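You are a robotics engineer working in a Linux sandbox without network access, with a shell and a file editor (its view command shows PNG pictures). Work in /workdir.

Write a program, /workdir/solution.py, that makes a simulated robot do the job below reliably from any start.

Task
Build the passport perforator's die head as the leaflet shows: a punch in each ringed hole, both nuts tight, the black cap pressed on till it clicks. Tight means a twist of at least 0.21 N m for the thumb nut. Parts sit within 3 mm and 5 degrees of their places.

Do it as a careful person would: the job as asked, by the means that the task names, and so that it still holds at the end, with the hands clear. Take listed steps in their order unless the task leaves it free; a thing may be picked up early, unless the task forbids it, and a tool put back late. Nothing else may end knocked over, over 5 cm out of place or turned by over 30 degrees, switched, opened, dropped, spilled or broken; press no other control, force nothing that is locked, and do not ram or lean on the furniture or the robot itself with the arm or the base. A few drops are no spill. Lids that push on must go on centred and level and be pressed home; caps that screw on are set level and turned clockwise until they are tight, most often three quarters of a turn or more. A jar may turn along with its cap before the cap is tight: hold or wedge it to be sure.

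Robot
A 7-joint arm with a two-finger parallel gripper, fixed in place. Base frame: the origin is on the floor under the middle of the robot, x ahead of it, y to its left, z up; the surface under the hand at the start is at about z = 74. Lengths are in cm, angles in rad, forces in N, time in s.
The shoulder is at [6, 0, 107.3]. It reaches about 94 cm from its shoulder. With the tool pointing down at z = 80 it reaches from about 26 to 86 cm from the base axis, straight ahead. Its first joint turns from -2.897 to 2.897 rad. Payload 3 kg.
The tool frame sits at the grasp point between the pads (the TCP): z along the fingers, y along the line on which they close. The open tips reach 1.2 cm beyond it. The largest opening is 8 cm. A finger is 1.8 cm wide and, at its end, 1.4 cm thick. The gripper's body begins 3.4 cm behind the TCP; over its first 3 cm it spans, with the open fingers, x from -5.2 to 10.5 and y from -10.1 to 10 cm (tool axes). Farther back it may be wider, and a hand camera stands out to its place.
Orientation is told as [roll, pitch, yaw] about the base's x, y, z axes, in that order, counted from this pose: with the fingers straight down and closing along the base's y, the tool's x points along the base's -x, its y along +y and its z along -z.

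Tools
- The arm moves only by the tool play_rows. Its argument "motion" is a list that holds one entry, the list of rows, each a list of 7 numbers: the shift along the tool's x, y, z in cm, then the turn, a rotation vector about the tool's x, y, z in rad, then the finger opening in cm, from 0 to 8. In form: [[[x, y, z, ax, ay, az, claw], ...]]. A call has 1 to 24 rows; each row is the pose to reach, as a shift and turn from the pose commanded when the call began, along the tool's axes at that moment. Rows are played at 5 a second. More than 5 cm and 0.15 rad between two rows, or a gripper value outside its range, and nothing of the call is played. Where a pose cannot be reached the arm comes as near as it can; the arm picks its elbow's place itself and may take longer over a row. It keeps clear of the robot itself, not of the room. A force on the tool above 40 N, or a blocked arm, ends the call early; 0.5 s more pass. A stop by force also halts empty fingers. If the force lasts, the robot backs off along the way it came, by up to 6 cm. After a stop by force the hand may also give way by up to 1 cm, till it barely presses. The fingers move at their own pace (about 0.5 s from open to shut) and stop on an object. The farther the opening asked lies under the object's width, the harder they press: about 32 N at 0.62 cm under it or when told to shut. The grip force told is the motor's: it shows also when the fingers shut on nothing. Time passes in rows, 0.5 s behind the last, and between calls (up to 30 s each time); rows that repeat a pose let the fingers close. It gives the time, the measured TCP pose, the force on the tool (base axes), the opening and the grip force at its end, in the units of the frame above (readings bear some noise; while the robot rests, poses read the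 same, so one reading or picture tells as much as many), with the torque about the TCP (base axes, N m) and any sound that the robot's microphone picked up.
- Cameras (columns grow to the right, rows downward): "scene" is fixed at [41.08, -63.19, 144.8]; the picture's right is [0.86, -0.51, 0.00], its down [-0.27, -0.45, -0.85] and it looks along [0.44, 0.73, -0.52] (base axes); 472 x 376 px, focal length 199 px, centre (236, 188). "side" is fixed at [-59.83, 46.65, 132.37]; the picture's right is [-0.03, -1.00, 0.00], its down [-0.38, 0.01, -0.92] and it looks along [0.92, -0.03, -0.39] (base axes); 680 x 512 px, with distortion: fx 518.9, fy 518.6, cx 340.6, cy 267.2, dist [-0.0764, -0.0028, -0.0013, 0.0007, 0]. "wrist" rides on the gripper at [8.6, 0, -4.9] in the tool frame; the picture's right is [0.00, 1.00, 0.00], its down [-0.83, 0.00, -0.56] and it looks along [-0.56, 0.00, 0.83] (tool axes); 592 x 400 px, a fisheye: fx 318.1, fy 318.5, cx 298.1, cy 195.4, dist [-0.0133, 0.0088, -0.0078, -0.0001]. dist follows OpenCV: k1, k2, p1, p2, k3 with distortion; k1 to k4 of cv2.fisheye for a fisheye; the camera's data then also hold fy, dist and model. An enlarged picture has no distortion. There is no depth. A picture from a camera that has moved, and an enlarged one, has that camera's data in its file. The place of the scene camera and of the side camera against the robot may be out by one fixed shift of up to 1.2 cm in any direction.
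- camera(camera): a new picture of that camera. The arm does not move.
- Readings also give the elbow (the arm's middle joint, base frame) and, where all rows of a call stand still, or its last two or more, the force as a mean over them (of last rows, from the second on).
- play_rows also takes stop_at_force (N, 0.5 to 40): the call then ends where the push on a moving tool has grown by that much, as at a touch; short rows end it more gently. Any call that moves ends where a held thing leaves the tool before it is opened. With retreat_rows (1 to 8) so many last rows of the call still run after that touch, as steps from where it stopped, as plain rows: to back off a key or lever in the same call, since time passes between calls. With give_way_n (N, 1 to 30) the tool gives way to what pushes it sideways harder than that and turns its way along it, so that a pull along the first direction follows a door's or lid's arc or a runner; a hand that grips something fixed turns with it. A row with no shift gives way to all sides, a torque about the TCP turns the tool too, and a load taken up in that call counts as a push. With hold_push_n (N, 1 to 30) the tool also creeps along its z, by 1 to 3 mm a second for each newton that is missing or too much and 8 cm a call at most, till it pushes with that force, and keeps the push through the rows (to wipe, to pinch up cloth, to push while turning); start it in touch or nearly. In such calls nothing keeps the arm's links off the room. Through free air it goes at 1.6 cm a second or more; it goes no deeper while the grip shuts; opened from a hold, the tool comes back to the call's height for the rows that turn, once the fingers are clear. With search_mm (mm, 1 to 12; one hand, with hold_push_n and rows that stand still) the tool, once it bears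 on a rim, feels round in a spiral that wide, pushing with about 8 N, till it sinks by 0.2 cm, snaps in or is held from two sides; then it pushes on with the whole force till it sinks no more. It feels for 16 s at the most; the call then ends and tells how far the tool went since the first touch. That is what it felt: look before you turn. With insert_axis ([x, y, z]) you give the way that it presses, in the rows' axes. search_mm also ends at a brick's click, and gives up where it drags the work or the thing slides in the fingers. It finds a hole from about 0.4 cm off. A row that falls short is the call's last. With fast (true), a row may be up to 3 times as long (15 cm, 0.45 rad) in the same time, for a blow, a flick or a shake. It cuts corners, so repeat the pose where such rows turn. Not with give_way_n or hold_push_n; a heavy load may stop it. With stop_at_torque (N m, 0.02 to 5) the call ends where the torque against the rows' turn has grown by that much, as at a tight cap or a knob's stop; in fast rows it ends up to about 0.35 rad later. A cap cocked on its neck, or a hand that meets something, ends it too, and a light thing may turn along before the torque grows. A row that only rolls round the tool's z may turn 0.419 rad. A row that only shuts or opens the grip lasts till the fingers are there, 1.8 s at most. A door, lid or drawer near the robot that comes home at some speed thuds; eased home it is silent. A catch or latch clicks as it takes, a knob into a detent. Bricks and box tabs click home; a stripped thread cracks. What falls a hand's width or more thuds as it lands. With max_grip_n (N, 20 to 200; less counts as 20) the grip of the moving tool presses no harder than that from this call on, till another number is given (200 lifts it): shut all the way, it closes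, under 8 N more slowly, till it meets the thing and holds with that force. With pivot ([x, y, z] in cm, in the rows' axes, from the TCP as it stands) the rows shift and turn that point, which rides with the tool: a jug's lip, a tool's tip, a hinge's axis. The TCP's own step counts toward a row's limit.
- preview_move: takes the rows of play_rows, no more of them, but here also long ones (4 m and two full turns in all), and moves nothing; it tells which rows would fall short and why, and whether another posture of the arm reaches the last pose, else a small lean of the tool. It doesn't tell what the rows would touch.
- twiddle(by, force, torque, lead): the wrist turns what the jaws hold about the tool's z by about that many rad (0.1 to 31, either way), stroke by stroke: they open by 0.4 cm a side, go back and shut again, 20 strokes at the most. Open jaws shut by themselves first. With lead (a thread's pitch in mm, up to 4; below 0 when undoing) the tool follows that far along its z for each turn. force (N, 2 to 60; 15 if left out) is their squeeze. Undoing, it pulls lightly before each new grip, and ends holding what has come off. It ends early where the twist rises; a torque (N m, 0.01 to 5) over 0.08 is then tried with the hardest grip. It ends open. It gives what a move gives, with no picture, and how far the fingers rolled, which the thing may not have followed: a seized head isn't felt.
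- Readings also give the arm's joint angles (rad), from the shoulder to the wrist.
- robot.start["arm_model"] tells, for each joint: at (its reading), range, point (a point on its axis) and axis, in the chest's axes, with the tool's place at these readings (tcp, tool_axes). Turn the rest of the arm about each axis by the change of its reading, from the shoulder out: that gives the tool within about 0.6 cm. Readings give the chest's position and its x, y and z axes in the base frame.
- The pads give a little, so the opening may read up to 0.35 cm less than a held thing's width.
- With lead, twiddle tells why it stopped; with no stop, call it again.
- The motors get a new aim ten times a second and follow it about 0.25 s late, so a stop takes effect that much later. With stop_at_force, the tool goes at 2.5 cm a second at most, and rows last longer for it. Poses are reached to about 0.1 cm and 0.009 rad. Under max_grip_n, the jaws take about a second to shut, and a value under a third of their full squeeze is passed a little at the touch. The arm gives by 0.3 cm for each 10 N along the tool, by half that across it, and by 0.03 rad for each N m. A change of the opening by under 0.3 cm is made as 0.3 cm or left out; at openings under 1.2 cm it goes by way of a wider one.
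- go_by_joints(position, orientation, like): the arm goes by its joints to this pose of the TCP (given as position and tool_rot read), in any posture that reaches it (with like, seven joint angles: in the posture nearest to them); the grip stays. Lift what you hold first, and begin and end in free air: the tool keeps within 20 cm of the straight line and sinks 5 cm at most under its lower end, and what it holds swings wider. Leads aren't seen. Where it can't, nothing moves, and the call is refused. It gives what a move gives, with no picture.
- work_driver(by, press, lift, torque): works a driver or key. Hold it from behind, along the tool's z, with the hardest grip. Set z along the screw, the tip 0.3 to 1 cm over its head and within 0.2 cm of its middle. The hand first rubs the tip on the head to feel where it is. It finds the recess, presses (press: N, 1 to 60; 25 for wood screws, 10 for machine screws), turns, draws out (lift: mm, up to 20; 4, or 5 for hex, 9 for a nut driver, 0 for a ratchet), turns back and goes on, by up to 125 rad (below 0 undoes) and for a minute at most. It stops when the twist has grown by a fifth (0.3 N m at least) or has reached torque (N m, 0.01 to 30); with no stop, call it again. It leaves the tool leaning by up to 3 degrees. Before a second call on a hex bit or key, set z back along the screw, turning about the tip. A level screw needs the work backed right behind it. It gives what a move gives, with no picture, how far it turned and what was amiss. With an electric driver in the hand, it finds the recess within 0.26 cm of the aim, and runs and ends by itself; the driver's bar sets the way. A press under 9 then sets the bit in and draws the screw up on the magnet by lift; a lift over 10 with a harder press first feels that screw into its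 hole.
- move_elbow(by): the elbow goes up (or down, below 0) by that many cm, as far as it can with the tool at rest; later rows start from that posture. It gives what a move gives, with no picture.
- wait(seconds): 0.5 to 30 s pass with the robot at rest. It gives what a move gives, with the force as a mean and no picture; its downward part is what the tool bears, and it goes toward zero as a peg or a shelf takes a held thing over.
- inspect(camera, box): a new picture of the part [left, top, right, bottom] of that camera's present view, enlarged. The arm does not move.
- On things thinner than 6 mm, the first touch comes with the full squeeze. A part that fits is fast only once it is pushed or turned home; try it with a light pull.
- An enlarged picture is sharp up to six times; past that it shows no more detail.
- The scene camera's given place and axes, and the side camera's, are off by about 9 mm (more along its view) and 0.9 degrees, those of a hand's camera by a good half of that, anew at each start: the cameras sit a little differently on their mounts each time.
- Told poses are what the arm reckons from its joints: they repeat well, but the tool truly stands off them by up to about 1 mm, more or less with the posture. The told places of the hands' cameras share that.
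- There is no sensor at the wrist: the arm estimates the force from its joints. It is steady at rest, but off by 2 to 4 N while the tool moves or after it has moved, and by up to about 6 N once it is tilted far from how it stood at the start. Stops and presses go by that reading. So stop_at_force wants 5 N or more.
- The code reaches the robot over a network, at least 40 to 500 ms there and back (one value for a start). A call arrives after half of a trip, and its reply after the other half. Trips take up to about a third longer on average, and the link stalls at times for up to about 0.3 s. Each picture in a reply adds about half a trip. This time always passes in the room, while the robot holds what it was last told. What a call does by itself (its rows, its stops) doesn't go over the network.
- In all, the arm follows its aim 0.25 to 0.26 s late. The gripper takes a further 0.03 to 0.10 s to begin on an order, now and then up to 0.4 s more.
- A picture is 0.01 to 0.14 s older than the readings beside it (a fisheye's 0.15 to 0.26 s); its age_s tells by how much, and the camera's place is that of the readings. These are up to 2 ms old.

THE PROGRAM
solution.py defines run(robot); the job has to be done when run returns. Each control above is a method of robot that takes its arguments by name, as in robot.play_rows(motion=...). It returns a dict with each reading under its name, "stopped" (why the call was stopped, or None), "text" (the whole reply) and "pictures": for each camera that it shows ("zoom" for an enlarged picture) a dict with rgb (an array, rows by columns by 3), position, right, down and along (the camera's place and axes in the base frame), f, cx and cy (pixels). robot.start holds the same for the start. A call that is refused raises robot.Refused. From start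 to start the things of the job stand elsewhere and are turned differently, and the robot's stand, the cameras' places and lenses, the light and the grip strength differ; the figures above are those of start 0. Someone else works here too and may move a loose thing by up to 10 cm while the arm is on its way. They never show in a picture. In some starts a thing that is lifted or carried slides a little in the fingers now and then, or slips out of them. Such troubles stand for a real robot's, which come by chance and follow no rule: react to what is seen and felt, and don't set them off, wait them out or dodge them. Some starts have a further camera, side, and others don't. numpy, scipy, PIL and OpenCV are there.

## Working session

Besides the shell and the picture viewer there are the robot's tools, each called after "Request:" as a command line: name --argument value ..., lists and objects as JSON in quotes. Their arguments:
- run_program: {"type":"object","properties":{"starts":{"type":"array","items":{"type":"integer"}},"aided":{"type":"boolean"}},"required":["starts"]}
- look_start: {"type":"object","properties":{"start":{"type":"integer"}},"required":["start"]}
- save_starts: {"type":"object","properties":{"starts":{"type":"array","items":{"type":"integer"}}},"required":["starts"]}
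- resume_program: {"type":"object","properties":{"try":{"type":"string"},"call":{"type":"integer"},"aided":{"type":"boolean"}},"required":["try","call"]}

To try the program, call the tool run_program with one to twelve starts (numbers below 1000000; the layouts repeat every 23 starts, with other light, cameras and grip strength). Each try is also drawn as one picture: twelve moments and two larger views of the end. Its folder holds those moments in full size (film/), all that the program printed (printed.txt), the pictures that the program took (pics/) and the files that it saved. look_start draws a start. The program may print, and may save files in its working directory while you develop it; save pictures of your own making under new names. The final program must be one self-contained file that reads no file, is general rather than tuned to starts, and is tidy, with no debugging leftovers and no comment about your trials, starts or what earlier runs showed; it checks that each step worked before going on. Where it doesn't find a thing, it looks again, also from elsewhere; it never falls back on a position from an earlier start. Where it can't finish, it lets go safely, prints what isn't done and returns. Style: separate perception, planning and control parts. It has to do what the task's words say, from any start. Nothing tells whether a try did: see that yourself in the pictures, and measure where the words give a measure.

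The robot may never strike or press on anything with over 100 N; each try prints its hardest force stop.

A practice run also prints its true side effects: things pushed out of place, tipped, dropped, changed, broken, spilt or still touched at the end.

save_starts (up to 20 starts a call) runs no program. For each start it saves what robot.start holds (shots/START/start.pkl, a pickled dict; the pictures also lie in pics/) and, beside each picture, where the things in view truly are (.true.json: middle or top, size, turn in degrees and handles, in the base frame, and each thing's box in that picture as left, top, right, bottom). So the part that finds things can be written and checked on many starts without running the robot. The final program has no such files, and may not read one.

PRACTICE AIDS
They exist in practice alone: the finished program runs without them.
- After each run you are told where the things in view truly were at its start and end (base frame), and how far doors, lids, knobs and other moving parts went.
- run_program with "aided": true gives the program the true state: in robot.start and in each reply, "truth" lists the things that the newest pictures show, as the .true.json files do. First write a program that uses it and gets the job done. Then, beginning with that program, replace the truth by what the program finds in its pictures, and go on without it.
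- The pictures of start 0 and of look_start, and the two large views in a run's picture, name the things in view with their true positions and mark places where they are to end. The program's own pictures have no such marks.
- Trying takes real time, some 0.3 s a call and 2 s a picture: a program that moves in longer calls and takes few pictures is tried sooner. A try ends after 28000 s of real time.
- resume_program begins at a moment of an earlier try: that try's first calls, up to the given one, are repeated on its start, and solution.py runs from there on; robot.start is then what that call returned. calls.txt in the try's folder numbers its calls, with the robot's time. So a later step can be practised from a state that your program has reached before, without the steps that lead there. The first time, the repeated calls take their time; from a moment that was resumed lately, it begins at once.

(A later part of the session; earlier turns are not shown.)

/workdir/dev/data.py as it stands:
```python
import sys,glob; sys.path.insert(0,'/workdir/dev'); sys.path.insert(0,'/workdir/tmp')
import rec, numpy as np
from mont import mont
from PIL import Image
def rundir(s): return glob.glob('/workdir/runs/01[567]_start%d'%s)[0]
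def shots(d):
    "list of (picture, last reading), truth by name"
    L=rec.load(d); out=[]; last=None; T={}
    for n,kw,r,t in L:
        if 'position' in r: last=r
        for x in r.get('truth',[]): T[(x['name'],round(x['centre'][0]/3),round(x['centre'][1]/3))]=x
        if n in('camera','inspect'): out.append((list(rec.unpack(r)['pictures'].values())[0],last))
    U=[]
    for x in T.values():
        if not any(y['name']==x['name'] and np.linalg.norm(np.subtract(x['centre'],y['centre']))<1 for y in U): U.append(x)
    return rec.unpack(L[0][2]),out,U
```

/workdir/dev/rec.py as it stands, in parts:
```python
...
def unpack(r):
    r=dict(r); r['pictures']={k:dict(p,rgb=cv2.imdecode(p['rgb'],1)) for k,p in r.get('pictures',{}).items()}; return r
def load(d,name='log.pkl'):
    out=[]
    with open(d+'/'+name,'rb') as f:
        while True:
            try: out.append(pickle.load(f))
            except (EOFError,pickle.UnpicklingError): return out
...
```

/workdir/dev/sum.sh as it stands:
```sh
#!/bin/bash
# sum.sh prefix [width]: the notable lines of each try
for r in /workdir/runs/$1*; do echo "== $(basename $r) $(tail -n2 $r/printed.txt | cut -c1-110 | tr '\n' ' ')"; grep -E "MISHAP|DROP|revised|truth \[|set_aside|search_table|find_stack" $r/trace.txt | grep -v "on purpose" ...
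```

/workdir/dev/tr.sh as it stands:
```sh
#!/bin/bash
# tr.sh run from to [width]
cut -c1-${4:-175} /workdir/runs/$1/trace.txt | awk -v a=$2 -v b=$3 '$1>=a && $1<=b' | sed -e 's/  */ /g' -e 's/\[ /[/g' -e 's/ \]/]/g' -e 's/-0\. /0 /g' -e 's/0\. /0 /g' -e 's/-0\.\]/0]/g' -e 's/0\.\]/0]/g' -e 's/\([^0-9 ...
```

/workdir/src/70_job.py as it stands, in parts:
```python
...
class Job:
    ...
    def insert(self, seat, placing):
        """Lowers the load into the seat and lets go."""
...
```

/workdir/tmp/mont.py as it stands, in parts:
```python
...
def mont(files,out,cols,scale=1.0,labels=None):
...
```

Request:
run_program --starts '[1,6,7,8,10,11,12,15,21,22]' --aided true

```text
start 1: the program ran to its end; ended at 235 s after 106 calls; force stops 0; side effects: none; picture: runs/024_start1/film.png
truly, at the start (base frame, cm): die shoe middle [24.6, 44.4, 78.5], turned -178.0 degrees; die plate middle [7.5, 53.9, 75.1], turned 43.0 degrees; punch holder middle [12.6, 71.2, 75.9], turned -45.0 degrees; backing plate middle [3.2, 70.7, 76.2], turned 136.0 degrees; die punch middle [64.2, 34.8, 75.9], turned -35.0 degrees; die punch middle [60.1, 31.1, 75.9], turned -77.0 degrees; die punch middle [70.5, 42.0, 75.9], turned 98.0 degrees; die punch middle [74.3, 50.4, 75.9], turned -2.0 degrees; die punch middle [33.7, 24.0, 75.9], turned 152.0 degrees; die punch middle [41.2, 36.5, 75.9], turned 130.0 degrees; die punch middle [46.5, 36.1, 75.9], turned -36.0 degrees; die punch middle [33.4, 64.6, 75.9], turned -78.0 degrees; urethane spring middle [42.5, 14.6, 75.2], turned 150.0 degrees; urethane spring middle [34.6, 56.4, 75.2], turned 178.0 degrees; thumb nut middle [48.1, 26.1, 74.7], turned 154.0 degrees; thumb nut middle [62.5, 24.0, 74.7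], turned 9.0 degrees
truly, at the end (base frame, cm): die shoe middle [24.6, 44.4, 78.5], turned -178.0 degrees; die plate middle [24.6, 44.4, 76.1], turned 2.0 degrees; punch holder middle [24.6, 44.5, 79.4], turned 2.0 degrees; backing plate middle [3.2, 70.7, 76.2], turned 136.0 degrees; die punch middle [64.2, 34.8, 75.9], turned -35.0 degrees; die punch middle [60.1, 31.1, 75.9], turned -77.0 degrees; die punch middle [70.5, 42.0, 75.9], turned 98.0 degrees; die punch middle [74.3, 50.4, 75.9], turned -2.0 degrees; die punch middle [33.7, 24.0, 75.9], turned 152.0 degrees; die punch middle [41.2, 36.5, 75.9], turned 130.0 degrees; die punch middle [46.5, 36.1, 75.9], turned -36.0 degrees; die punch middle [33.4, 64.6, 75.9], turned -78.0 degrees; urethane spring middle [31.5, 44.7, 77.6], turned 180.0 degrees; urethane spring middle [17.5, 44.1, 77.6], turned -164.0 degrees; thumb nut middle [48.1, 26.1, 74.7], turned 154.0 degrees; thumb nut middle [62.5, 24.0, 74.7], turned 9.0 degrees
Stopped, as dev stop. Not done: seat a punch (8x), seat a backing plate (1x), seat a thumb nut (2x), run down a thumb nut (2x), tighten a thumb nut (2x), seat a cap (1x), press the cap home (1x)
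calls 106 sim 235 real 611 cpu 103 drops 0 MB 214

start 6: the program ran to its end; ended at 247 s after 118 calls; force stops 0; side effects: none; picture: runs/024_start6/film.png
truly, at the start (base frame, cm): die shoe middle [38.9, 50.0, 78.5], turned 94.0 degrees; die plate middle [10.7, 62.9, 75.0], turned 101.0 degrees; punch holder middle [21.7, 69.8, 75.9], turned -42.0 degrees; backing plate middle [35.8, 79.5, 75.6], turned 57.0 degrees; die punch middle [59.2, 45.9, 75.9], turned -76.0 degrees; die punch middle [58.4, 7.0, 75.9], turned 160.0 degrees; die punch middle [47.2, 35.6, 75.9], turned -51.0 degrees; die punch middle [54.8, 15.3, 75.9], turned 32.0 degrees; die punch middle [71.5, 16.1, 75.9], turned 135.0 degrees; die punch middle [55.1, 27.3, 75.9], turned -71.0 degrees; die punch middle [55.9, 43.8, 75.9], turned -135.0 degrees; die punch middle [55.1, 51.8, 75.9], turned 25.0 degrees; urethane spring middle [38.1, 33.3, 75.2], turned 175.0 degrees; urethane spring middle [78.7, 40.6, 75.2], turned -172.0 degrees; thumb nut middle [61.0, 24.6, 74.7], turned 30.0 degrees; thumb nut middle [62.4, 14.3, 74.7], turned 48.0 degrees
truly, at the end (base frame, cm): die shoe middle [38.9, 50.0, 78.5], turned 94.0 degrees; die plate middle [38.9, 49.9, 76.1], turned -86.0 degrees; punch holder middle [38.9, 50.0, 79.4], turned -85.0 degrees; backing plate middle [35.8, 79.4, 75.6], turned 57.0 degrees; die punch middle [59.2, 45.9, 75.9], turned -76.0 degrees; die punch middle [58.4, 7.0, 75.9], turned 160.0 degrees; die punch middle [47.2, 35.6, 75.9], turned -51.0 degrees; die punch middle [54.8, 15.3, 75.9], turned 32.0 degrees; die punch middle [71.5, 16.1, 75.9], turned 135.0 degrees; die punch middle [55.1, 27.3, 75.9], turned -71.0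 degrees; die punch middle [55.9, 43.8, 75.9], turned -135.0 degrees; die punch middle [55.1, 51.8, 75.9], turned 25.0 degrees; urethane spring middle [38.4, 56.9, 77.6], turned -174.0 degrees; urethane spring middle [39.3, 43.0, 77.6], turned -150.0 degrees; thumb nut middle [61.0, 24.6, 74.7], turned 30.0 degrees; thumb nut middle [62.4, 14.3, 74.7], turned 48.0 degrees
Stopped, as dev stop. Not done: seat a punch (8x), seat a backing plate (1x), seat a thumb nut (2x), run down a thumb nut (2x), tighten a thumb nut (2x), seat a cap (1x), press the cap home (1x)
calls 118 sim 247 real 619 cpu 110 drops 0 MB 218

start 7: the program ran to its end; ended at 1030 s after 410 calls; force stops 0; side effects: none; picture: runs/024_start7/film.png
truly, at the start (base frame, cm): die shoe middle [47.9, 28.8, 78.5], turned 65.0 degrees; die plate middle [24.4, 46.7, 75.6], turned 107.0 degrees; punch holder middle [31.8, 56.8, 75.9], turned -72.0 degrees; backing plate middle [40.5, 54.5, 76.2], turned -72.0 degrees; die punch middle [81.8, 16.0, 75.9], turned 100.0 degrees; die punch middle [53.0, 46.5, 75.9], turned 36.0 degrees; die punch middle [75.6, -2.0, 75.9], turned 98.0 degrees; die punch middle [57.8, 51.0, 75.9], turned -77.0 degrees; die punch middle [50.4, 18.0, 75.9], turned 77.0 degrees; die punch middle [60.2, 34.4, 75.9], turned 153.0 degrees; die punch middle [90.9, 18.7, 75.9], turned 136.0 degrees; die punch middle [64.4, 35.3, 75.9], turned 177.0 degrees; urethane spring middle [64.0, 3.8, 75.2], turned -155.0 degrees; urethane spring middle [57.4, 21.2, 75.2], turned -114.0 degrees; thumb nut middle [56.8, 10.7, 74.7], turned 12.0 degrees; thumb nut middle [83.0, 0.8, 74.7], turned 100.0 degrees
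truly, at the end (base frame, cm): die shoe middle [47.9, 28.8, 78.5], turned 65.0 degrees; die plate middle [47.9, 28.8, 76.1], turned 65.0 degrees; punch holder middle [47.9, 28.8, 79.4], turned -115.0 degrees; backing plate middle [40.5, 54.5, 76.2], turned -72.0 degrees; die punch middle [47.7, 24.2, 79.0], turned 147.0 degrees; die punch middle [47.0, 26.9, 79.0], turned 39.0 degrees; die punch middle [44.5, 25.7, 79.0], turned 49.0 degrees; die punch middle [43.3, 19.6, 74.5], turned 34.0 degrees; die punch middle [46.2, 29.6, 79.0], turned 35.0 degrees; die punch middle [49.5, 28.0, 79.0], turned -105.0 degrees; die punch middle [47.2, 25.2, 80.4], turned -81.0 degrees; die punch middle [53.3, 28.2, 74.5], turned -146.0 degrees; urethane spring middle [45.0, 22.4, 77.6], turned -117.0 degrees; urethane spring middle [50.9, 35.1, 77.6], turned -99.0 degrees; thumb nut middle [56.8, 10.7, 74.7], turned 12.0 degrees; thumb nut middle [83.0, 0.8, 74.7], turned 100.0 degrees
Stopped, as the punch can't be grasped. Not done: seat a punch (3x), seat a backing plate (1x), seat a thumb nut (2x), run down a thumb nut (2x), tighten a thumb nut (2x), seat a cap (1x), press the cap home (1x)
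calls 410 sim 1030 real 1503 cpu 298 drops 3 MB 217

start 8: the program ran to its end; ended at 994 s after 411 calls; force stops 0; side effects: none; picture: runs/024_start8/film.png
truly, at the start (base frame, cm): die shoe middle [43.3, 38.9, 78.5], turned 132.0 degrees; die plate middle [19.6, 45.2, 75.2], turned 87.0 degrees; punch holder middle [28.6, 59.3, 75.9], turned -56.0 degrees; backing plate middle [31.6, 71.3, 76.1], turned -42.0 degrees; die punch middle [88.8, 26.2, 75.9], turned 168.0 degrees; die punch middle [57.4, 36.2, 75.9], turned -27.0 degrees; die punch middle [58.8, 26.2, 75.9], turned 43.0 degrees; die punch middle [57.0, 41.2, 75.9], turned 91.0 degrees; die punch middle [68.8, 3.5, 75.9], turned 148.0 degrees; die punch middle [45.9, 26.1, 75.9], turned 159.0 degrees; die punch middle [45.1, 16.9, 75.9], turned 86.0 degrees; die punch middle [59.8, 29.7, 75.9], turned -52.0 degrees; urethane spring middle [50.7, 49.6, 75.2], turned 43.0 degrees; urethane spring middle [55.6, 8.9, 75.2], turned -158.0 degrees; thumb nut middle [33.6, 33.7, 74.7], turned -38.0 degrees; thumb nut middle [51.6, 25.6, 74.7], turned -173.0 degrees
truly, at the end (base frame, cm): die shoe middle [43.3, 38.9, 78.5], turned 131.0 degrees; die plate middle [43.3, 38.9, 76.1], turned 131.0 degrees; punch holder middle [43.3, 38.9, 79.4], turned -48.0 degrees; backing plate middle [43.3, 39.0, 81.7], turned -49.0 degrees; die punch middle [47.4, 36.9, 79.0], turned 16.0 degrees; die punch middle [44.6, 37.3, 79.0], turned 170.0 degrees; die punch middle [41.9, 40.5, 79.0], turned 52.0 degrees; die punch middle [44.7, 34.5, 79.0], turned 86.0 degrees; die punch middle [44.6, 40.0, 79.0], turned 122.0 degrees; die punch middle [41.8, 43.2, 79.0], turned 87.0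 degrees; die punch middle [39.2, 40.8, 79.0], turned 87.0 degrees; die punch middle [41.9, 37.7, 79.0], turned 163.0 degrees; urethane spring middle [47.9, 33.7, 77.6], turned 27.0 degrees; urethane spring middle [38.6, 44.2, 77.6], turned -119.0 degrees; thumb nut middle [38.7, 44.2, 82.2], turned -32.0 degrees; thumb nut middle [47.9, 33.6, 82.2], turned 60.0 degrees
The die head is built.
calls 411 sim 994 real 2110 cpu 148 drops 0 MB 218

start 10: the program ran to its end; ended at 749 s after 332 calls; force stops 0; side effects: none; picture: runs/024_start10/film.png
truly, at the start (base frame, cm): die shoe middle [47.9, 22.1, 78.5], turned -144.0 degrees; die plate middle [18.9, 50.1, 74.5], turned 150.0 degrees; punch holder middle [40.3, 39.6, 74.5], turned 165.0 degrees; backing plate middle [42.9, 71.5, 75.1], turned 80.0 degrees; die punch middle [67.5, 9.6, 75.9], turned -97.0 degrees; die punch middle [62.8, 21.2, 75.9], turned -141.0 degrees; die punch middle [57.1, 14.2, 75.9], turned 2.0 degrees; die punch middle [57.7, 31.5, 75.9], turned 173.0 degrees; die punch middle [82.2, 33.8, 75.9], turned -28.0 degrees; die punch middle [73.7, 4.2, 75.9], turned -71.0 degrees; die punch middle [61.2, 34.4, 75.9], turned 39.0 degrees; die punch middle [77.4, 13.1, 75.9], turned -115.0 degrees; urethane spring middle [73.5, -3.1, 75.2], turned -100.0 degrees; urethane spring middle [49.1, 46.6, 75.2], turned -53.0 degrees; thumb nut middle [66.2, 17.4, 74.7], turned -108.0 degrees; thumb nut middle [63.4, 11.9, 74.7], turned 121.0 degrees
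truly, at the end (base frame, cm): die shoe middle [47.8, 22.1, 78.5], turned -144.0 degrees; die plate middle [47.9, 22.1, 76.1], turned -144.0 degrees; punch holder middle [47.9, 22.1, 79.4], turned -144.0 degrees; backing plate middle [42.9, 71.5, 75.1], turned 80.0 degrees; die punch middle [46.9, 23.6, 79.0], turned 67.0 degrees; die punch middle [49.0, 20.7, 79.0], turned -170.0 degrees; die punch middle [43.5, 21.1, 79.0], turned 70.0 degrees; die punch middle [46.3, 20.9, 79.0], turned 120.0 degrees; die punch middle [50.3, 26.0, 79.0], turned -27.0 degrees; die punch middle [62.7, 16.9, 74.5], turned -10.0 degrees; die punch middle [49.6, 23.4, 79.0], turned 85.0 degrees; die punch middle [52.4, 23.1, 79.0], turned -99.0 degrees; urethane spring middle [42.2, 18.0, 77.6], turned -78.0 degrees; urethane spring middle [53.6, 26.2, 77.6], turned -71.0 degrees; thumb nut middle [66.2, 17.4, 74.7], turned -108.0 degrees; thumb nut middle [63.4, 11.9, 74.7], turned 121.0 degrees
Stopped, as the punch can't be grasped. Not done: seat a punch (1x), seat a backing plate (1x), seat a thumb nut (2x), run down a thumb nut (2x), tighten a thumb nut (2x), seat a cap (1x), press the cap home (1x)
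calls 332 sim 749 real 1199 cpu 207 drops 0 MB 231

start 11: the program ran to its end; ended at 1020 s after 503 calls; force stops 0; side effects: none; picture: runs/024_start11/film.png
truly, at the start (base frame, cm): die shoe middle [41.9, 54.9, 78.5], turned -29.0 degrees; die plate middle [20.2, 66.2, 75.7], turned -52.0 degrees; punch holder middle [32.7, 47.2, 74.5], turned 131.0 degrees; backing plate middle [32.0, 72.3, 75.9], turned -104.0 degrees; die punch middle [58.7, 59.5, 75.9], turned 70.0 degrees; die punch middle [49.6, 64.6, 75.9], turned 108.0 degrees; die punch middle [57.6, 39.1, 75.9], turned -14.0 degrees; die punch middle [68.1, 16.5, 75.9], turned 16.0 degrees; die punch middle [54.9, 50.4, 75.9], turned 137.0 degrees; die punch middle [49.2, 35.4, 75.9], turned -141.0 degrees; die punch middle [52.6, 24.7, 75.9], turned -44.0 degrees; die punch middle [55.0, 33.2, 75.9], turned 116.0 degrees; urethane spring middle [71.6, 23.9, 75.2], turned -14.0 degrees; urethane spring middle [77.8, 21.8, 75.2], turned -137.0 degrees; thumb nut middle [53.8, 44.9, 74.7], turned -174.0 degrees; thumb nut middle [46.9, 28.4, 74.7], turned -122.0 degrees
truly, at the end (base frame, cm): die shoe middle [41.9, 54.9, 78.5], turned -29.0 degrees; die plate middle [41.9, 54.9, 76.1], turned -29.0 degrees; punch holder middle [32.7, 47.2, 74.5], turned 131.0 degrees; backing plate middle [32.0, 72.3, 75.9], turned -104.0 degrees; die punch middle [58.7, 59.5, 75.9], turned 70.0 degrees; die punch middle [54.0, 68.1, 75.9], turned 141.0 degrees; die punch middle [57.6, 39.1, 75.9], turned -14.0 degrees; die punch middle [68.1, 16.5, 75.9], turned 16.0 degrees; die punch middle [54.9, 50.4, 75.9], turned 137.0 degrees; die punch middle [49.2, 35.4, 75.9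], turned -141.0 degrees; die punch middle [52.6, 24.7, 75.9], turned -44.0 degrees; die punch middle [55.0, 33.2, 75.9], turned 116.0 degrees; urethane spring middle [47.9, 51.4, 77.6], turned 46.0 degrees; urethane spring middle [46.2, 58.8, 74.9], turned 95.0 degrees; thumb nut middle [53.8, 44.9, 74.7], turned -174.0 degrees; thumb nut middle [46.9, 28.4, 74.7], turned -122.0 degrees
Stopped, as the spring can't be grasped. Not done: seat a spring (1x), seat a punch holder (1x), seat a punch (8x), seat a backing plate (1x), seat a thumb nut (2x), run down a thumb nut (2x), tighten a thumb nut (2x), seat a cap (1x), press the cap home (1x)
calls 503 sim 1020 real 1481 cpu 313 drops 2 MB 218

start 12: the program ran to its end; ended at 277 s after 114 calls; force stops 0; side effects: none; picture: runs/024_start12/film.png
truly, at the start (base frame, cm): die shoe middle [39.7, 45.7, 78.5], turned -61.0 degrees; die plate middle [1.6, 59.6, 75.3], turned -177.0 degrees; punch holder middle [10.1, 69.4, 75.9], turned -55.0 degrees; backing plate middle [15.3, 84.2, 75.6], turned -156.0 degrees; die punch middle [25.7, 26.5, 75.9], turned -68.0 degrees; die punch middle [70.4, 37.0, 75.9], turned 76.0 degrees; die punch middle [74.4, 29.5, 75.9], turned 140.0 degrees; die punch middle [18.3, 34.9, 75.9], turned 84.0 degrees; die punch middle [30.0, 37.7, 75.9], turned 152.0 degrees; die punch middle [37.2, 31.1, 75.9], turned -73.0 degrees; die punch middle [22.3, 24.9, 75.9], turned 144.0 degrees; die punch middle [29.4, 28.3, 75.9], turned 106.0 degrees; urethane spring middle [31.9, 22.7, 75.2], turned 9.0 degrees; urethane spring middle [42.8, 30.6, 75.2], turned 161.0 degrees; thumb nut middle [62.1, 33.8, 74.7], turned -60.0 degrees; thumb nut middle [47.0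, 14.7, 74.7], turned 75.0 degrees
truly, at the end (base frame, cm): die shoe middle [39.7, 45.7, 78.5], turned -61.0 degrees; die plate middle [33.9, 42.6, 75.2], turned 119.0 degrees; punch holder middle [10.1, 69.4, 75.9], turned -55.0 degrees; backing plate middle [15.3, 84.3, 75.6], turned -156.0 degrees; die punch middle [25.7, 26.5, 75.9], turned -68.0 degrees; die punch middle [70.4, 37.0, 75.9], turned 76.0 degrees; die punch middle [74.4, 29.5, 75.9], turned 140.0 degrees; die punch middle [18.3, 34.9, 75.9], turned 84.0 degrees; die punch middle [30.0, 37.7, 75.9], turned 152.0 degrees; die punch middle [37.2, 31.1, 75.9], turned -73.0 degrees; die punch middle [22.3, 24.9, 75.9], turned 144.0 degrees; die punch middle [29.4, 28.3, 75.9], turned 106.0 degrees; urethane spring middle [31.9, 22.7, 75.2], turned 9.0 degrees; urethane spring middle [42.8, 30.6, 75.2], turned 161.0 degrees; thumb nut middle [62.1, 33.8, 74.7], turned -60.0 degrees; thumb nut middle [47.0, 14.7, 74.7], turned 75.0 degrees
Stopped, as the die plate can't be grasped. Not done: seat a die plate (1x), seat a spring (2x), seat a punch holder (1x), seat a punch (8x), seat a backing plate (1x), seat a thumb nut (2x), run down a thumb nut (2x), tighten a thumb nut (2x), seat a cap (1x), press the cap home (1x)
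calls 114 sim 277 real 589 cpu 105 drops 1 MB 218

start 15: the program ran to its end; ended at 693 s after 346 calls; force stops 0; side effects: none; picture: runs/024_start15/film.png
truly, at the start (base frame, cm): die shoe middle [47.4, 35.0, 78.5], turned -54.0 degrees; die plate middle [19.9, 42.0, 74.3], turned 111.0 degrees; punch holder middle [39.1, 24.8, 74.5], turned 144.0 degrees; backing plate middle [35.9, 67.6, 76.1], turned -167.0 degrees; die punch middle [72.0, 5.7, 75.9], turned 37.0 degrees; die punch middle [64.7, 1.8, 75.9], turned 112.0 degrees; die punch middle [57.6, 22.5, 75.9], turned 62.0 degrees; die punch middle [68.0, 9.6, 75.9], turned -99.0 degrees; die punch middle [52.2, 17.8, 75.9], turned 78.0 degrees; die punch middle [56.1, 38.1, 75.9], turned -79.0 degrees; die punch middle [64.4, 23.1, 75.9], turned -114.0 degrees; die punch middle [80.8, 3.5, 75.9], turned 90.0 degrees; urethane spring middle [57.5, 15.2, 75.2], turned 9.0 degrees; urethane spring middle [51.6, 8.5, 75.2], turned 87.0 degrees; thumb nut middle [80.9, -11.3, 74.7], turned 66.0 degrees; thumb nut middle [45.0, 13.4, 74.7], turned 33.0 degrees
truly, at the end (base frame, cm): die shoe middle [47.4, 35.0, 78.5], turned -54.0 degrees; die plate middle [47.4, 35.0, 76.1], turned 126.0 degrees; punch holder middle [47.4, 35.0, 79.4], turned 126.0 degrees; backing plate middle [47.4, 35.0, 81.7], turned 126.0 degrees; die punch middle [43.5, 37.3, 79.0], turned 117.0 degrees; die punch middle [46.0, 34.0, 79.0], turned 46.0 degrees; die punch middle [46.2, 36.8, 79.0], turned -167.0 degrees; die punch middle [48.9, 36.1, 79.0], turned 118.0 degrees; die punch middle [46.4, 39.5, 79.0], turned -111.0 degrees; die punch middle [48.5, 30.5, 79.0], turned -11.0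 degrees; die punch middle [48.7, 33.3, 79.0], turned 152.0 degrees; die punch middle [51.3, 32.6, 79.0], turned -78.0 degrees; urethane spring middle [51.6, 29.3, 77.6], turned 14.0 degrees; urethane spring middle [43.3, 40.6, 77.6], turned 118.0 degrees; thumb nut middle [80.9, -11.3, 74.7], turned 66.0 degrees; thumb nut middle [45.0, 13.4, 74.7], turned 33.0 degrees
Stopped, as dev stop. Not done: seat a thumb nut (2x), run down a thumb nut (2x), tighten a thumb nut (2x), seat a cap (1x), press the cap home (1x)
calls 346 sim 693 real 1156 cpu 164 drops 4 MB 211

start 21: the program ran to its end; ended at 221 s after 111 calls; force stops 0; side effects: none; picture: runs/024_start21/film.png
truly, at the start (base frame, cm): die shoe middle [41.7, 43.7, 78.5], turned 141.0 degrees; die plate middle [14.5, 43.7, 75.1], turned 143.0 degrees; punch holder middle [24.1, 55.1, 75.9], turned -37.0 degrees; backing plate middle [29.7, 71.5, 74.8], turned -14.0 degrees; die punch middle [39.6, 25.7, 75.9], turned 165.0 degrees; die punch middle [79.3, 24.0, 75.9], turned -100.0 degrees; die punch middle [46.1, 23.4, 75.9], turned 121.0 degrees; die punch middle [59.1, 36.6, 75.9], turned 119.0 degrees; die punch middle [51.3, 13.2, 75.9], turned -81.0 degrees; die punch middle [59.7, 15.6, 75.9], turned -32.0 degrees; die punch middle [83.2, 14.1, 75.9], turned 37.0 degrees; die punch middle [51.1, 28.4, 75.9], turned 3.0 degrees; urethane spring middle [30.6, 26.7, 75.2], turned 121.0 degrees; urethane spring middle [36.8, 19.2, 75.2], turned 153.0 degrees; thumb nut middle [72.1, 30.6, 74.7], turned -20.0 degrees; thumb nut middle [84.7, 21.5, 74.7], turned 129.0 degrees
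truly, at the end (base frame, cm): die shoe middle [41.7, 43.7, 78.5], turned 141.0 degrees; die plate middle [41.7, 43.6, 76.1], turned 141.0 degrees; punch holder middle [41.7, 43.7, 79.4], turned -39.0 degrees; backing plate middle [29.7, 71.5, 74.8], turned -14.0 degrees; die punch middle [39.6, 25.7, 75.9], turned 165.0 degrees; die punch middle [79.3, 24.0, 75.9], turned -100.0 degrees; die punch middle [46.1, 23.4, 75.9], turned 121.0 degrees; die punch middle [59.1, 36.6, 75.9], turned 119.0 degrees; die punch middle [51.3, 13.2, 75.9], turned -81.0 degrees; die punch middle [59.7, 15.6, 75.9], turned -32.0 degrees; die punch middle [83.2, 14.1, 75.9], turned 37.0 degrees; die punch middle [51.1, 28.4, 75.9], turned 3.0 degrees; urethane spring middle [47.1, 39.3, 77.6], turned 121.0 degrees; urethane spring middle [36.2, 48.1, 77.6], turned -161.0 degrees; thumb nut middle [72.1, 30.6, 74.7], turned -20.0 degrees; thumb nut middle [84.7, 21.5, 74.7], turned 129.0 degrees
Stopped, as dev stop. Not done: seat a punch (8x), seat a backing plate (1x), seat a thumb nut (2x), run down a thumb nut (2x), tighten a thumb nut (2x), seat a cap (1x), press the cap home (1x)
calls 111 sim 221 real 530 cpu 92 drops 1 MB 214

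start 22: the program ran to its end; ended at 1214 s after 528 calls; force stops 0; side effects: none; picture: runs/024_start22/film.png
truly, at the start (base frame, cm): die shoe middle [56.9, 36.0, 78.5], turned -46.0 degrees; die plate middle [39.5, 28.9, 75.0], turned -113.0 degrees; punch holder middle [32.9, 52.5, 75.9], turned -62.0 degrees; backing plate middle [43.5, 62.2, 75.8], turned -155.0 degrees; die punch middle [83.7, 24.8, 75.9], turned -149.0 degrees; die punch middle [46.9, 48.7, 75.9], turned -58.0 degrees; die punch middle [74.7, 3.2, 75.9], turned -104.0 degrees; die punch middle [43.0, 19.9, 75.9], turned -14.0 degrees; die punch middle [51.7, 12.9, 75.9], turned -178.0 degrees; die punch middle [62.6, 40.7, 75.9], turned 122.0 degrees; die punch middle [69.2, 4.1, 75.9], turned -29.0 degrees; urethane spring middle [49.8, 17.0, 75.2], turned 115.0 degrees; urethane spring middle [70.0, 30.8, 75.2], turned -39.0 degrees; thumb nut middle [45.6, 34.4, 75.0], turned -96.0 degrees; thumb nut middle [60.4, 10.6, 74.7], turned 16.0 degrees; strike cap middle [70.7, -1.3, 74.9], turned 82.0 degrees
truly, at the end (base frame, cm): die shoe middle [56.9, 36.1, 78.5], turned -46.0 degrees; die plate middle [57.0, 36.1, 76.1], turned 134.0 degrees; punch holder middle [56.9, 36.1, 79.4], turned -46.0 degrees; backing plate middle [57.0, 36.0, 82.3], turned -45.0 degrees; die punch middle [55.6, 34.9, 79.0], turned -128.0 degrees; die punch middle [55.2, 40.4, 79.0], turned 120.0 degrees; urethane spring middle [52.0, 41.2, 77.6], turned 148.0 degrees; urethane spring middle [61.8, 31.0, 77.6], turned -28.0 degrees; thumb nut middle [61.8, 31.1, 82.1], turned -157.0 degrees; thumb nut middle [52.1, 41.0, 83.5], turned -19.0 degrees; strike cap middle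 [70.7, -1.3, 74.9], turned 82.0 degrees; leaflet middle [71.3, 50.1, 87.3], turned -45.0 degrees; die plate rest middle [32.9, 52.5, 74.7], turned -62.0 degrees; punch block middle [74.2, 17.7, 75.2], turned -45.0 degrees
Stopped, as the thumb nut doesn't show on its post. Not done: tighten a thumb nut (1x), seat a cap (1x), press the cap home (1x)
calls 528 sim 1213 real 2148 cpu 255 drops 2 MB 221
```

```bash
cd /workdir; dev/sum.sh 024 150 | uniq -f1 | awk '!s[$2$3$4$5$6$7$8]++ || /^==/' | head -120
```

```text
== 024_start1 Stopped, as dev stop. Not done: seat a punch (8x), seat a backing plate (1x), seat a thumb nut (2x), run down  calls 106 sim 235 real 611 cpu 103 drops 0 MB 214 
== 024_start10 Stopped, as the punch can't be grasped. Not done: seat a punch (1x), seat a backing plate (1x), seat a thumb n calls 332 sim 749 real 1199 cpu 207 drops 0 MB 231 
162 MISHAP the punch slipped out of the fingers
172 new punch@[63.41 16.68 74.3]T1.45 err [-0.08 -0.17 0.03]
276 new punch@[61.29 18.08 74.3]T1.45 err [-0.06 -0.14 0.03]
276 MISHAP the punch can't be grasped
285 revised: gone punch@[61.29 18.08 74.3]T1.45 | new punch@[61.27 18.04 74.3]T1.45 err [-0.08 -0.18 0.03]
294 revised: gone punch@[61.27 18.04 74.3]T1.45 | new punch@[61.27 18.05 74.3]T1.45 err [-0.08 -0.17 0.03]
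303 revised: gone punch@[61.27 18.05 74.3]T1.45 | new punch@[61.24 18.02 74.3]T1.45 err [-0.1 -0.18 0.03]
312 revised: gone punch@[61.24 18.02 74.3]T1.45 | new punch@[61.27 18.03 74.3]T1.45 err [-0.08 -0.19 0.03]
321 revised: gone punch@[61.27 18.03 74.3]T1.45 | new punch@[61.28 18.04 74.3]T1.45 err [-0.07 -0.18 0.03]
330 revised: gone punch@[61.28 18.04 74.3]T1.45 | new punch@[61.36 18.07 74.3]T1.45 err [-0.13 -0.27 0.03]
== 024_start11 Stopped, as the spring can't be grasped. Not done: seat a spring (1x), seat a punch holder (1x), seat a punch  calls 503 sim 1020 real 1481 cpu 313 drops 2 MB 218 
61 DROP spring u 0.66 [56.74 46.16 86.9]/[2.23 0. -0.]
73 new spring@[59.16 44.65 74.] err [-0.04 0.05 0.05]
98 DROP spring u 0.82 [35.72 58.44 86.83]/[-0.43 -0. -0.]
110 revised: gone punch@[49.61 64.61 74.] | new spring@[44.93 58.71 75.]T1.57 err [-0.03 0. 0.1] | missing ['punch']
110 truth [([54.0, 68.1, 75.9], 142)]
119 new | missing ['punch']
119 > search_table
157 MISHAP the spring can't be grasped
== 024_start12 Stopped, as the die plate can't be grasped. Not done: seat a die plate (1x), seat a spring (2x), seat a punch  calls 114 sim 277 real 589 cpu 105 drops 1 MB 218 
46 DROP die plate u 0.99 [35.62 40.66 85.92]/[2.08 0. 0.]
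58 new die plate@[33.98 42.75 74.82]T0.32 err [-0.01 0.11 -0.09]
58 MISHAP the die plate can't be grasped
67 new
== 024_start15 Stopped, as dev stop. Not done: seat a thumb nut (2x), run down a thumb nut (2x), tighten a thumb nut (2x), se calls 346 sim 693 real 1156 cpu 164 drops 4 MB 211 
121 DROP punch u 1.02 [51.4 32.75 85.28]/[2.2 -0. -0.]
132 new punch@[51.41 32.78 77.06] err [0.01 0.07 -0.04]
139 DROP punch u 0.67 [51.24 28.99 90.19]/[-0.43 0. -0.]
150 new punch@[46.96 22.58 74.3]T1.45 err [0.03 0.14 0.03]
176 DROP punch u 1.09 [48.69 33.35 85.44]/[2.29 -0. -0.]
187 new punch@[48.75 33.38 77.05] err [0.04 0.08 -0.05]
259 > set_aside .
271 MISHAP things have moved round the punch
280 revised: gone punch@[50.77 22.36 74.3]T1.45 | new punch@[51.16 22.84 74.3]T1.45 err [0.12 0.08 0.03]
299 new punch@[57.13 14.03 74.3]T1.45 err [0.01 -0.04 0.03]
== 024_start21 Stopped, as dev stop. Not done: seat a punch (8x), seat a backing plate (1x), seat a thumb nut (2x), run down  calls 111 sim 221 real 530 cpu 92 drops 1 MB 214 
81 DROP spring u 1.03 [36.28 48.08 86.84]/[2.47 -0. 0.]
93 new spring@[36.2 48.1 76.35] err [0.01 -0.01 -0.]
== 024_start22 Stopped, as the thumb nut doesn't show on its post. Not done: tighten a thumb nut (1x), seat a cap (1x), press calls 528 sim 1213 real 2148 cpu 255 drops 2 MB 221 
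56 MISHAP things have moved round the spring
67 revised: gone spring@[70.04 30.9 74.] | new spring@[67.66 36.29 74.] err [0.06 0.09 0.05]
289 DROP thumb nut u 1.08 [61.83 30.92 86.08]/[1.2 -0. -0.]
300 new thumb nut@[60.91 34.55 83.03]T3.14 err [0.01 0.05 0.08]
303 MISHAP things have moved round the thumb nut
355 DROP thumb nut u 0.12 [54.94 22.77 81.59]/[1.75 -0.26 -0.]
366 new thumb nut@[55.04 22.81 73.49] err [0.04 0.08 -0.46]
384 MISHAP the thumb nut isn't in its seat
440 MISHAP the thumb nut doesn't show on its post
== 024_start6 Stopped, as dev stop. Not done: seat a punch (8x), seat a backing plate (1x), seat a thumb nut (2x), run down  calls 118 sim 247 real 619 cpu 110 drops 0 MB 218 
== 024_start7 Stopped, as the punch can't be grasped. Not done: seat a punch (3x), seat a backing plate (1x), seat a thumb n calls 410 sim 1030 real 1503 cpu 298 drops 3 MB 217 
42 MISHAP things have moved round the die plate
51 revised: gone die plate@[24.32 46.72 75.32]T0.16 | new die plate@[28.2 38.68 73.93] err [-0. -0.02 -0.07]
129 DROP punch u 0.88 [47.65 24.06 85.19]/[-2.44 0.53 -0.]
141 new punch@[48.7 24.83 80.14]T1.45 err [-0.08 0.05 -0.04]
165 DROP punch u 0.57 [47.7 30.32 90.21]/[-0.52 0. -0.]
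176 revised: gone punch@[48.7 24.83 80.14]T1.45 | new punch@[43.26 24.01 80.12]T1.45 err [-0.14 0.02 -0.05] | missing ['punch']
176 truth [([46.9, 25.2, 80.4], 83)]
186 new punch@[48.69 25.52 80.16]T1.45 err [-0.08 0.07 -0.01]
210 DROP punch u 0.30 [58.89 32.94 87.65]/[-0.8 0. -0.]
221 revised: gone punch@[43.27 23.98 80.12]T1.45 punch@[48.69 25.52 80.16]T1.45 | new punch@[49.1 25.61 80.12]T1.45 err [-0.05 0.03 -0.05] punch@[51.6
221 truth [([43.3, 19.6, 74.5], 82)]
231 new punch@[41.8 20.83 74.3]T1.45 err [-0.08 -0.01 0.03]
290 revised: gone punch@[51.66 27.17 74.3]T1.45 | new punch@[51.64 27.22 74.3]T1.45 err [-0.06 0.02 0.03]
299 revised: gone punch@[51.64 27.22 74.3]T1.45 | new | missing ['punch']
299 truth [([53.3, 28.2, 74.5], 82)]
349 new punch@[51.76 27.06 74.3]T1.45 err [-0. -0.05 0.03]
360 revised: gone punch@[51.76 27.06 74.3]T1.45 | new punch@[51.67 27.19 74.3]T1.45 err [-0.04 0.01 0.03]
369 revised: gone punch@[51.67 27.19 74.3]T1.45 | new punch@[51.64 27.2 74.3]T1.45 err [-0.05 -0.01 0.03]
378 revised: gone punch@[51.64 27.2 74.3]T1.45 | new punch@[51.62 27.23 74.3]T1.45 err [-0.07 0.01 0.03]
387 revised: gone punch@[51.62 27.23 74.3]T1.45 | new | missing ['punch']
399 new punch@[51.7 27.14 74.3]T1.45 err [-0.02 -0.03 0.03]
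408 revised: gone punch@[51.7 27.14 74.3]T1.45 | new punch@[51.64 27.22 74.3]T1.45 err [-0.04 -0. 0.03]
== 024_start8 The die head is built. calls 411 sim 994 real 2110 cpu 148 drops 0 MB 218 
```

```bash
cd /workdir && dev/tr.sh 024_start10 155 172 150; echo ...; dev/tr.sh 024_start10 252 277 170
```

```text
 155 349.3 fit stack .71 d [.07 .03 0] [0 0 .01] err [-.03 -.07 0]
 155 349.3 stack die shoe [47.85 22.04 74.] .626 err [-.03 -.07 0]
 155 349.3 fit punch .48 d [.03 0 -.05] [0 .01 0] err [-.13 -.06 -.06]
 155 349.3 > fill punch[-2.1 0 -1.8] 
 155 349.3 > pick punch@[73.61 3.98 74.] .
 156 356.6 went [73.64 4. 84.15]/[.79 0 0] e [.03 .02 .05] q [.02 1.69 -.02 -.72]
 157 356.6 chk thumb nut .81 d [-.04 .06 0] [0 0 0] err [-.07 -.19 .05]
 157 356.6 chk punch .78 d [-.05 .09 0] [0 0 0] err [-.09 -.17 0]
 157 356.6 fit punch .71 d [-.05 .1 0] [0 0 0] err [-.14 -.12 0]
 157 356.6 > take punch@[73.56 4.08 74.] w1.3 [73.56 4.08 78.1]/[.79 0 0]
 159 365.5 feel e [.02 .07 -.03] 
 160 366.7 fingers .0 1.17
 161 368.3 > sight punch[-2.1 0 -1.8]
 162 370.2 MISHAP the punch slipped out of the fingers
 162 370.2 > recover None
 163 371.4 fingers 1.0 .99
 164 372.4 > look_round [66.05 12.67 87.6]
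 165 377.6 went [65.24 14.72 93.73]/[-1.19 .25 0] e [0 .01 .04] q [-.15 1.92 .37 1.15]
 167 382.1 went [62.09 11.84 93.41]/[.21 .15 0] e [0 .01 .03] q [-.04 1.99 .02 -.01]
 169 386.5 went [66.51 9.62 93.55]/[1.71 .2 0] e [.03 .05 -.01] q [.09 1.94 -.3 -1.31]
 171 391.2 went [64.49 12.57 93.76]/[-3.07 .45 0] e [0 0 0] q [.28 2.31 -.56 -2.54]
 172 391.2 fit stack .54 d [0 0 -.04] [0 0 0] err [-.02 -.05 -.04]
 172 391.2 stack die shoe [47.86 22.04 73.96] .627 err [-.02 -.05 -.04]
 172 391.2 fit punch block .88 d [-.04 .1 0] [0 0 0] err 
 172 391.2 fit thumb nut .79 d [-.01 .1 0] [0 0 0] err [-.01 -.19 .05]
 172 391.2 fit thumb nut .81 d [0 .09 0] [0 0 0] err [-.04 -.16 .05]
 172 391.2 fit punch .49 d [-.02 .06 0] [0 0 0] err [-.03 -.14 0]
 172 391.2 fit punch .50 d [-.02 .11 0] [0 0 0] err [0 -.1 0]
 172 391.2 fit punch .52 d [0 .1 0] [0 0 0] err [-.03 -.15 0]
 172 391.2 revised: gone | new punch@[63.41 16.68 74.3]T1.45 err [-.08 -.17 .03] | missing []
 172 391.2 > fill punch[-2.1 0 -1.8] 
 172 391.2 > pick punch@[61.21 34.14 74.] .
...
 255 545.6 lined [.03 .02 .01] [.01 -.01 0]
 256 548.7 feel e [.02 -.08 -.03] 
 256 548.7 > release 4.00
 257 549.9 fingers 2.3 2.26
 258 551.3 > confirm punch[4.2 -1.8 -1.8] punch@[43.28 21.06 77.84]
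 259 551.3 fit stack .59 d [.11 -.06 0] [0 0 0] err [.03 -.02 0]
 259 551.3 stack die shoe [47.83 22.07 74.] .627 err [.03 -.02 0]
 259 551.3 fit punch .56 d [0 -.01 -.03] [0 0 0] err [-.13 -.05 -.03]
 259 551.3 > fill punch[4.2 1.8 -1.8] 
 259 551.3 > pick punch@[63.41 16.68 74.3]T1.45 .
 259 551.3 > pick punch@[63.41 16.68 74.3]T1.45 .
 260 555.6 went [64.63 15.18 81.47]/[.7 0 0] e [.01 -.05 -.01] q [.09 2. -.09 -.39]
 261 555.6 chk punch block .82 d [-.09 .03 0] [0 0 0] err 
 261 555.6 chk thumb nut .79 d [-.06 .02 0] [0 0 0] err [-.07 -.17 .05]
 261 555.6 chk thumb nut .77 d [-.04 .03 0] [0 0 0] err [-.09 -.12 .05]
 262 555.6 fit punch .45 d [-.05 .05 0] [0 0 0] err [-.12 -.12 .03]
 262 555.6 > take punch@[63.37 16.72 74.3]T1.45 w3.8 [64.58 15.28 75.48]/[.7 0 0]
 264 562.1 feel e [.01 -.05 .02] 
 265 563.8 fingers .0 3.69
 266 565.1 MISHAP the punch slipped out of the fingers
 266 565.1 > recover None
 267 566.3 fingers 1.0 .99
 268 567.5 > look_round [64.56 15.27 81.41]
 269 572.6 went [63.64 17.27 93.72]/[-1.15 .25 0] e [-.01 0 .03] q [-.04 1.96 .33 1.17]
 271 577.0 went [60.62 14.24 93.38]/[.26 .15 0] e [-.02 -.01 0] q [.06 2.02 -.02 .01]
 273 581.4 went [65.15 12.26 93.55]/[1.76 .2 0] e [.02 .06 -.01] q [.18 1.98 -.34 -1.28]
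 275 586.1 went [63. 15.12 93.8]/[-3.03 .45 0] e [-.01 .03 .04] q [.34 2.33 -.62 -2.5]
 276 586.1 fit stack .54 d [-.01 0 -.11] [0 .01 0] err [.06 -.03 -.11]
 276 586.1 stack die shoe [47.82 22.08 73.89] .625 err [.06 -.03 -.11]
 276 586.1 fit punch block .86 d [-.01 0 0] [0 0 0] err 
 276 586.1 fit thumb nut .78 d [-.01 .02 0] [0 0 0] err [-.02 -.17 .05]
 276 586.1 fit thumb nut .84 d [-.01 .01 0] [0 0 0] err [-.05 -.15 .05]
 276 586.1 revised: gone | new punch@[61.29 18.08 74.3]T1.45 err [-.06 -.14 .03] | missing []
 276 586.1 > fill punch[4.2 1.8 -1.8] 
 276 586.1 > pick punch@[61.29 18.08 74.3]T1.45 .
 276 586.1 > pick punch@[61.29 18.08 74.3]T1.45 .
 276 586.1 MISHAP the punch can't be grasped
 276 586.1 > recover [62.64 16.76 74.53]
 277 595.8 > look_round [62.64 16.76 74.53]
```

```bash
cd /workdir && cat tmp/p2.py dev/corpus.py dev/pic.py
```

```text
"random fallen parts: how many picks until seated"
import sys; sys.path.insert(0,'/workdir/dev')
from lib import *
def staged(s,shape,rng):
    st,V,T,m,K=scene(s); k=Kinematics(st); fixed=[]; seats=[x for g in ASSEMBLY for x in g]
    idx=rng.choice([i for i,x in enumerate(seats) if x.shape is shape])
    for seat in seats[:idx]:
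        base=next(t for t in K if t.shape is seat.base); th=next(t for t in K if t.shape is seat.shape and t not in fixed)
        th.pose=seat.pose(base); fixed.append(th)
        if seat.shape is NUT and shape is CAP: th.pose=th.pose.raised(-.75)
    seat=seats[idx]; base=next(t for t in K if t.shape is seat.base); th=next(t for t in K if t.shape is shape and t not in fixed)
    return st,k,K,seat,base,th
class Tab:
    def __init__(s,K): s.h=ConvexHull(np.vstack([t.cloud()[:,:2] for t in K])).equations
    def inset(s,p): return -(p[:,:2]@s.h[:,:2].T+s.h[:,2]).max()
def trial(s,shape,tilt,rng):
    st,k,K,seat,base,th=staged(s,shape,rng); O=[t for t in K if t is not th]; tab=Tab(scene(s)[4]); here=toolpose(st); t0=time.time()
    while True:
        xy=(th.pose.p+(base.pose.p-th.pose.p)*rng.random())[:2]+rng.normal(size=2)*6
        th.pose=resting(shape,tilt,rng.random()*6.28).shifted((*xy,TABLE))
        if tab.inset(th.cloud())>0 and np.hypot(*xy)<88 and all(min(so.distance(o.pose.inverse()(th.cloud())).min() for so in o.shape.solids)>.05 for o in O): break
    out=['%d %s t%.1f r%.0f near%.1f'%(s,shape.name,tilt,np.hypot(*xy),min(min(so.distance(o.pose.inverse()(th.cloud())).min() for so in o.shape.solids) for o in O))]
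    for n in range(4):
        P=Planner(k,O,here); spots=list(itertools.islice(P.free_spots(shape,tab,th.pose.p),0,40,8))
        def seat_cost(L): return P.placing(L,alike(seat.pose(base),shape,12),seat.entry,seat.drop)[1]
        def stow_cost(L): return next((10+3*r for r,*_ in P.stowings(L,spots[:1])),np.inf)
        g,c=P.grasp(th,seat_cost)
        if g is None: g,c=P.grasp(th,stow_cost)
        if g is None: out.append('NOGRASP'); break
        L=Load(th,g.tool.inverse()@th.pose,g.width); out.append('pick p%.2f r%.2f w%.1f c%.1f'%(*hand_angles(g.tool.R)[1:],g.width,c)+('' if P.route(g.tool.raised(6),g.width+1) else ' NOROUTE')); P.start=g.tool.raised(6)
        pl,c2=P.placing(L,alike(seat.pose(base),shape),seat.entry,seat.drop)
        if pl:
            e=(pl.goal@L.grip.inverse()).raised(seat.entry+1.6); out.append('SEAT p%.2f d%.1f'%(hand_angles(e.R)[1],pl.drop)+('' if P.route(e,g.width,L) else ' NOROUTE2')); break
        best=None
        for j,(r,pl,rest) in enumerate(itertools.islice(P.stowings(L,spots),12)):
            best=best or (r,pl,rest)
            if P.grasp(Thing(shape,rest),seat_cost)[0]: best=(r,pl,rest); break
        if not best: out.append('NOSTOW'); break
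        r,pl,rest=best; e=(pl.goal@L.grip.inverse()).raised(6); out.append('stow%d(%d) p%.2f'%(r,j,hand_angles(e.R)[1])+('' if P.route(e,g.width,L) else ' NOROUTE3')); th.pose=rest; here=e
    print(*out,'%.0fs'%(time.time()-t0),sep=' | ',flush=True)
rng=np.random.default_rng(int(sys.argv[1]))
for _ in range(int(sys.argv[2])):
    for shape in (SPRING,PUNCH,NUT,CAP):
        for tilt in RESTING_TILTS[shape]: trial(int(rng.integers(22)),shape,tilt,rng)
"revise states of earlier tries as offline cases"
from lib import *
_L={}
def log(run):
    if run not in _L: _L.clear(); _L[run]=rec.load('/workdir/runs/'+run)
    return _L[run]
def states(run,kind='revise'): return [s for s in rec.load('/workdir/runs/'+run,'states.pkl') if s['kind']==kind]
def rebuild(run,S):
    L=log(run); m=Mount(toolpose(L[0][2]),rec.unpack(L[1][2])['pictures']['wrist']); m.pose=Pose(*S['mount'][:2]); m.balance=S['mount'][2]
    sc=Scene(); sc.things=load_things(S['things']); sc.seated=[sc.things[i] for i in S['seated']]; sc.table=TableTop.__new__(TableTop); vars(sc.table).update(S['table'])
    if 'cloud' not in S['table']:
        g=np.stack(np.meshgrid(*[np.arange(a,b,.4) for a,b in zip(sc.table.low,sc.table.high)]),-1).reshape(-1,2); g=g[(g@sc.table.outline[:,:2].T+sc.table.outline[:,2]).max(1)<0]; g=np.vstack([g[ConvexHull(g).vertices],g[::11]]); sc.table.cloud=np.c_[g,np.full(len(g),TABLE)]
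    load=None
    if S['load']: t,p,R,w=S['load']; load=Load(load_things([t])[0],Pose(p,R),w); sc.held=[load.thing]
    V=[]; T=[]
    for c in S.get('views',[]):
        last=[r for n,kw,r,t in L[:c] if 'position' in r][-1]; V.append(View(list(rec.unpack(L[c][2])['pictures'].values())[0],toolpose(last),last['finger_gap'],m,load))
        for x in L[c][2].get('truth') or []:
            if not any(y['name']==x['name'] and np.linalg.norm(np.subtract(y['centre'],x['centre']))<.3 for y in T): T.append(x)
    return sc,V,T,m
def unknown(sc,T):
    "true things that the scene doesn't have"
    return [x for x in T if x['name'] in NAME and NAME[x['name']] is not SHOE and not any(np.linalg.norm(t.middle-x['centre'])<.6 for t in sc.all(NAME[x['name']]))]
"pic.py run call[,call...] [scale]: montage of the pictures of those calls with the fits made on them -> tmp/a.png"
import sys; sys.path.insert(0,'/workdir/dev')
from lib import *
d=glob.glob('/workdir/runs/'+sys.argv[1]+'*')[0]; L=rec.load(d); calls=[int(c) for c in sys.argv[2].split(',')]; scale=float(sys.argv[3]) if len(sys.argv)>3 else 1
S={s.name:s for s in list(NAME.values())+[LEAFLET]}; F=[]
with open(d+'/fits.pkl','rb') as f:
    while True:
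        try: F.append(pickle.load(f))
        except EOFError: break
st=rec.unpack(L[1][2]); m=Mount(toolpose(L[0][2]),st['pictures']['wrist']); ims=[]
for c in calls:
    last=[r for n,kw,r,t in L[:c] if 'position' in r][-1]; p=list(rec.unpack(L[c][2])['pictures'].values())[0]; v=View(p,toolpose(last),last['finger_gap'],m); T=[]
    for f in F:
        if c in f['views'] and f['shape'] in S and 'n' not in sys.argv[4:]: m.pose=Pose(*f['mount'][:2]); T.append(Thing(S[f['shape']],Pose(*f['pose'])))
    ims.append(draw(v,T,scale))
mont(ims,'/workdir/tmp/a.png',2 if len(ims)>1 else 1,1,[str(c) for c in calls])
```

```bash
cd /workdir && cat > dev/pics.py <<'E'
"pics.py RUN:call ... [scale]: plain montage -> tmp/a.png"
import sys; sys.path.insert(0,'/workdir/dev')
from lib import *
A=[a for a in sys.argv[1:] if ':' in a]; sc=float(sys.argv[-1]) if ':' not in sys.argv[-1] else 1; ims=[]
for a in A:
    r,c=a.split(':'); L=rec.load('/workdir/runs/'+r); ims.append(Image.fromarray(list(rec.unpack(L[int(c)][2])['pictures'].values())[0]['rgb']))
mont(ims,'/workdir/tmp/a.png',2 if len(ims)<5 else 3,sc,A)
E
python dev/pics.py 024_start10:272 024_start11:108 024_start12:56 024_start7:406 0.9
```

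```text
Traceback (most recent call last):
  File "/workdir/dev/pics.py", line 6, in <module>
    r,c=a.split(':'); L=rec.load('/workdir/runs/'+r); ims.append(Image.fromarray(list(rec.unpack(L[int(c)][2])['pictures'].values())[0]['rgb']))
                                                                                 ~~~~~~~~~~~~~~~~~~~~~~~~~~~~~~~~~~~~~~~~~~~~~~~~~~~^^^
IndexError: list index out of range
```

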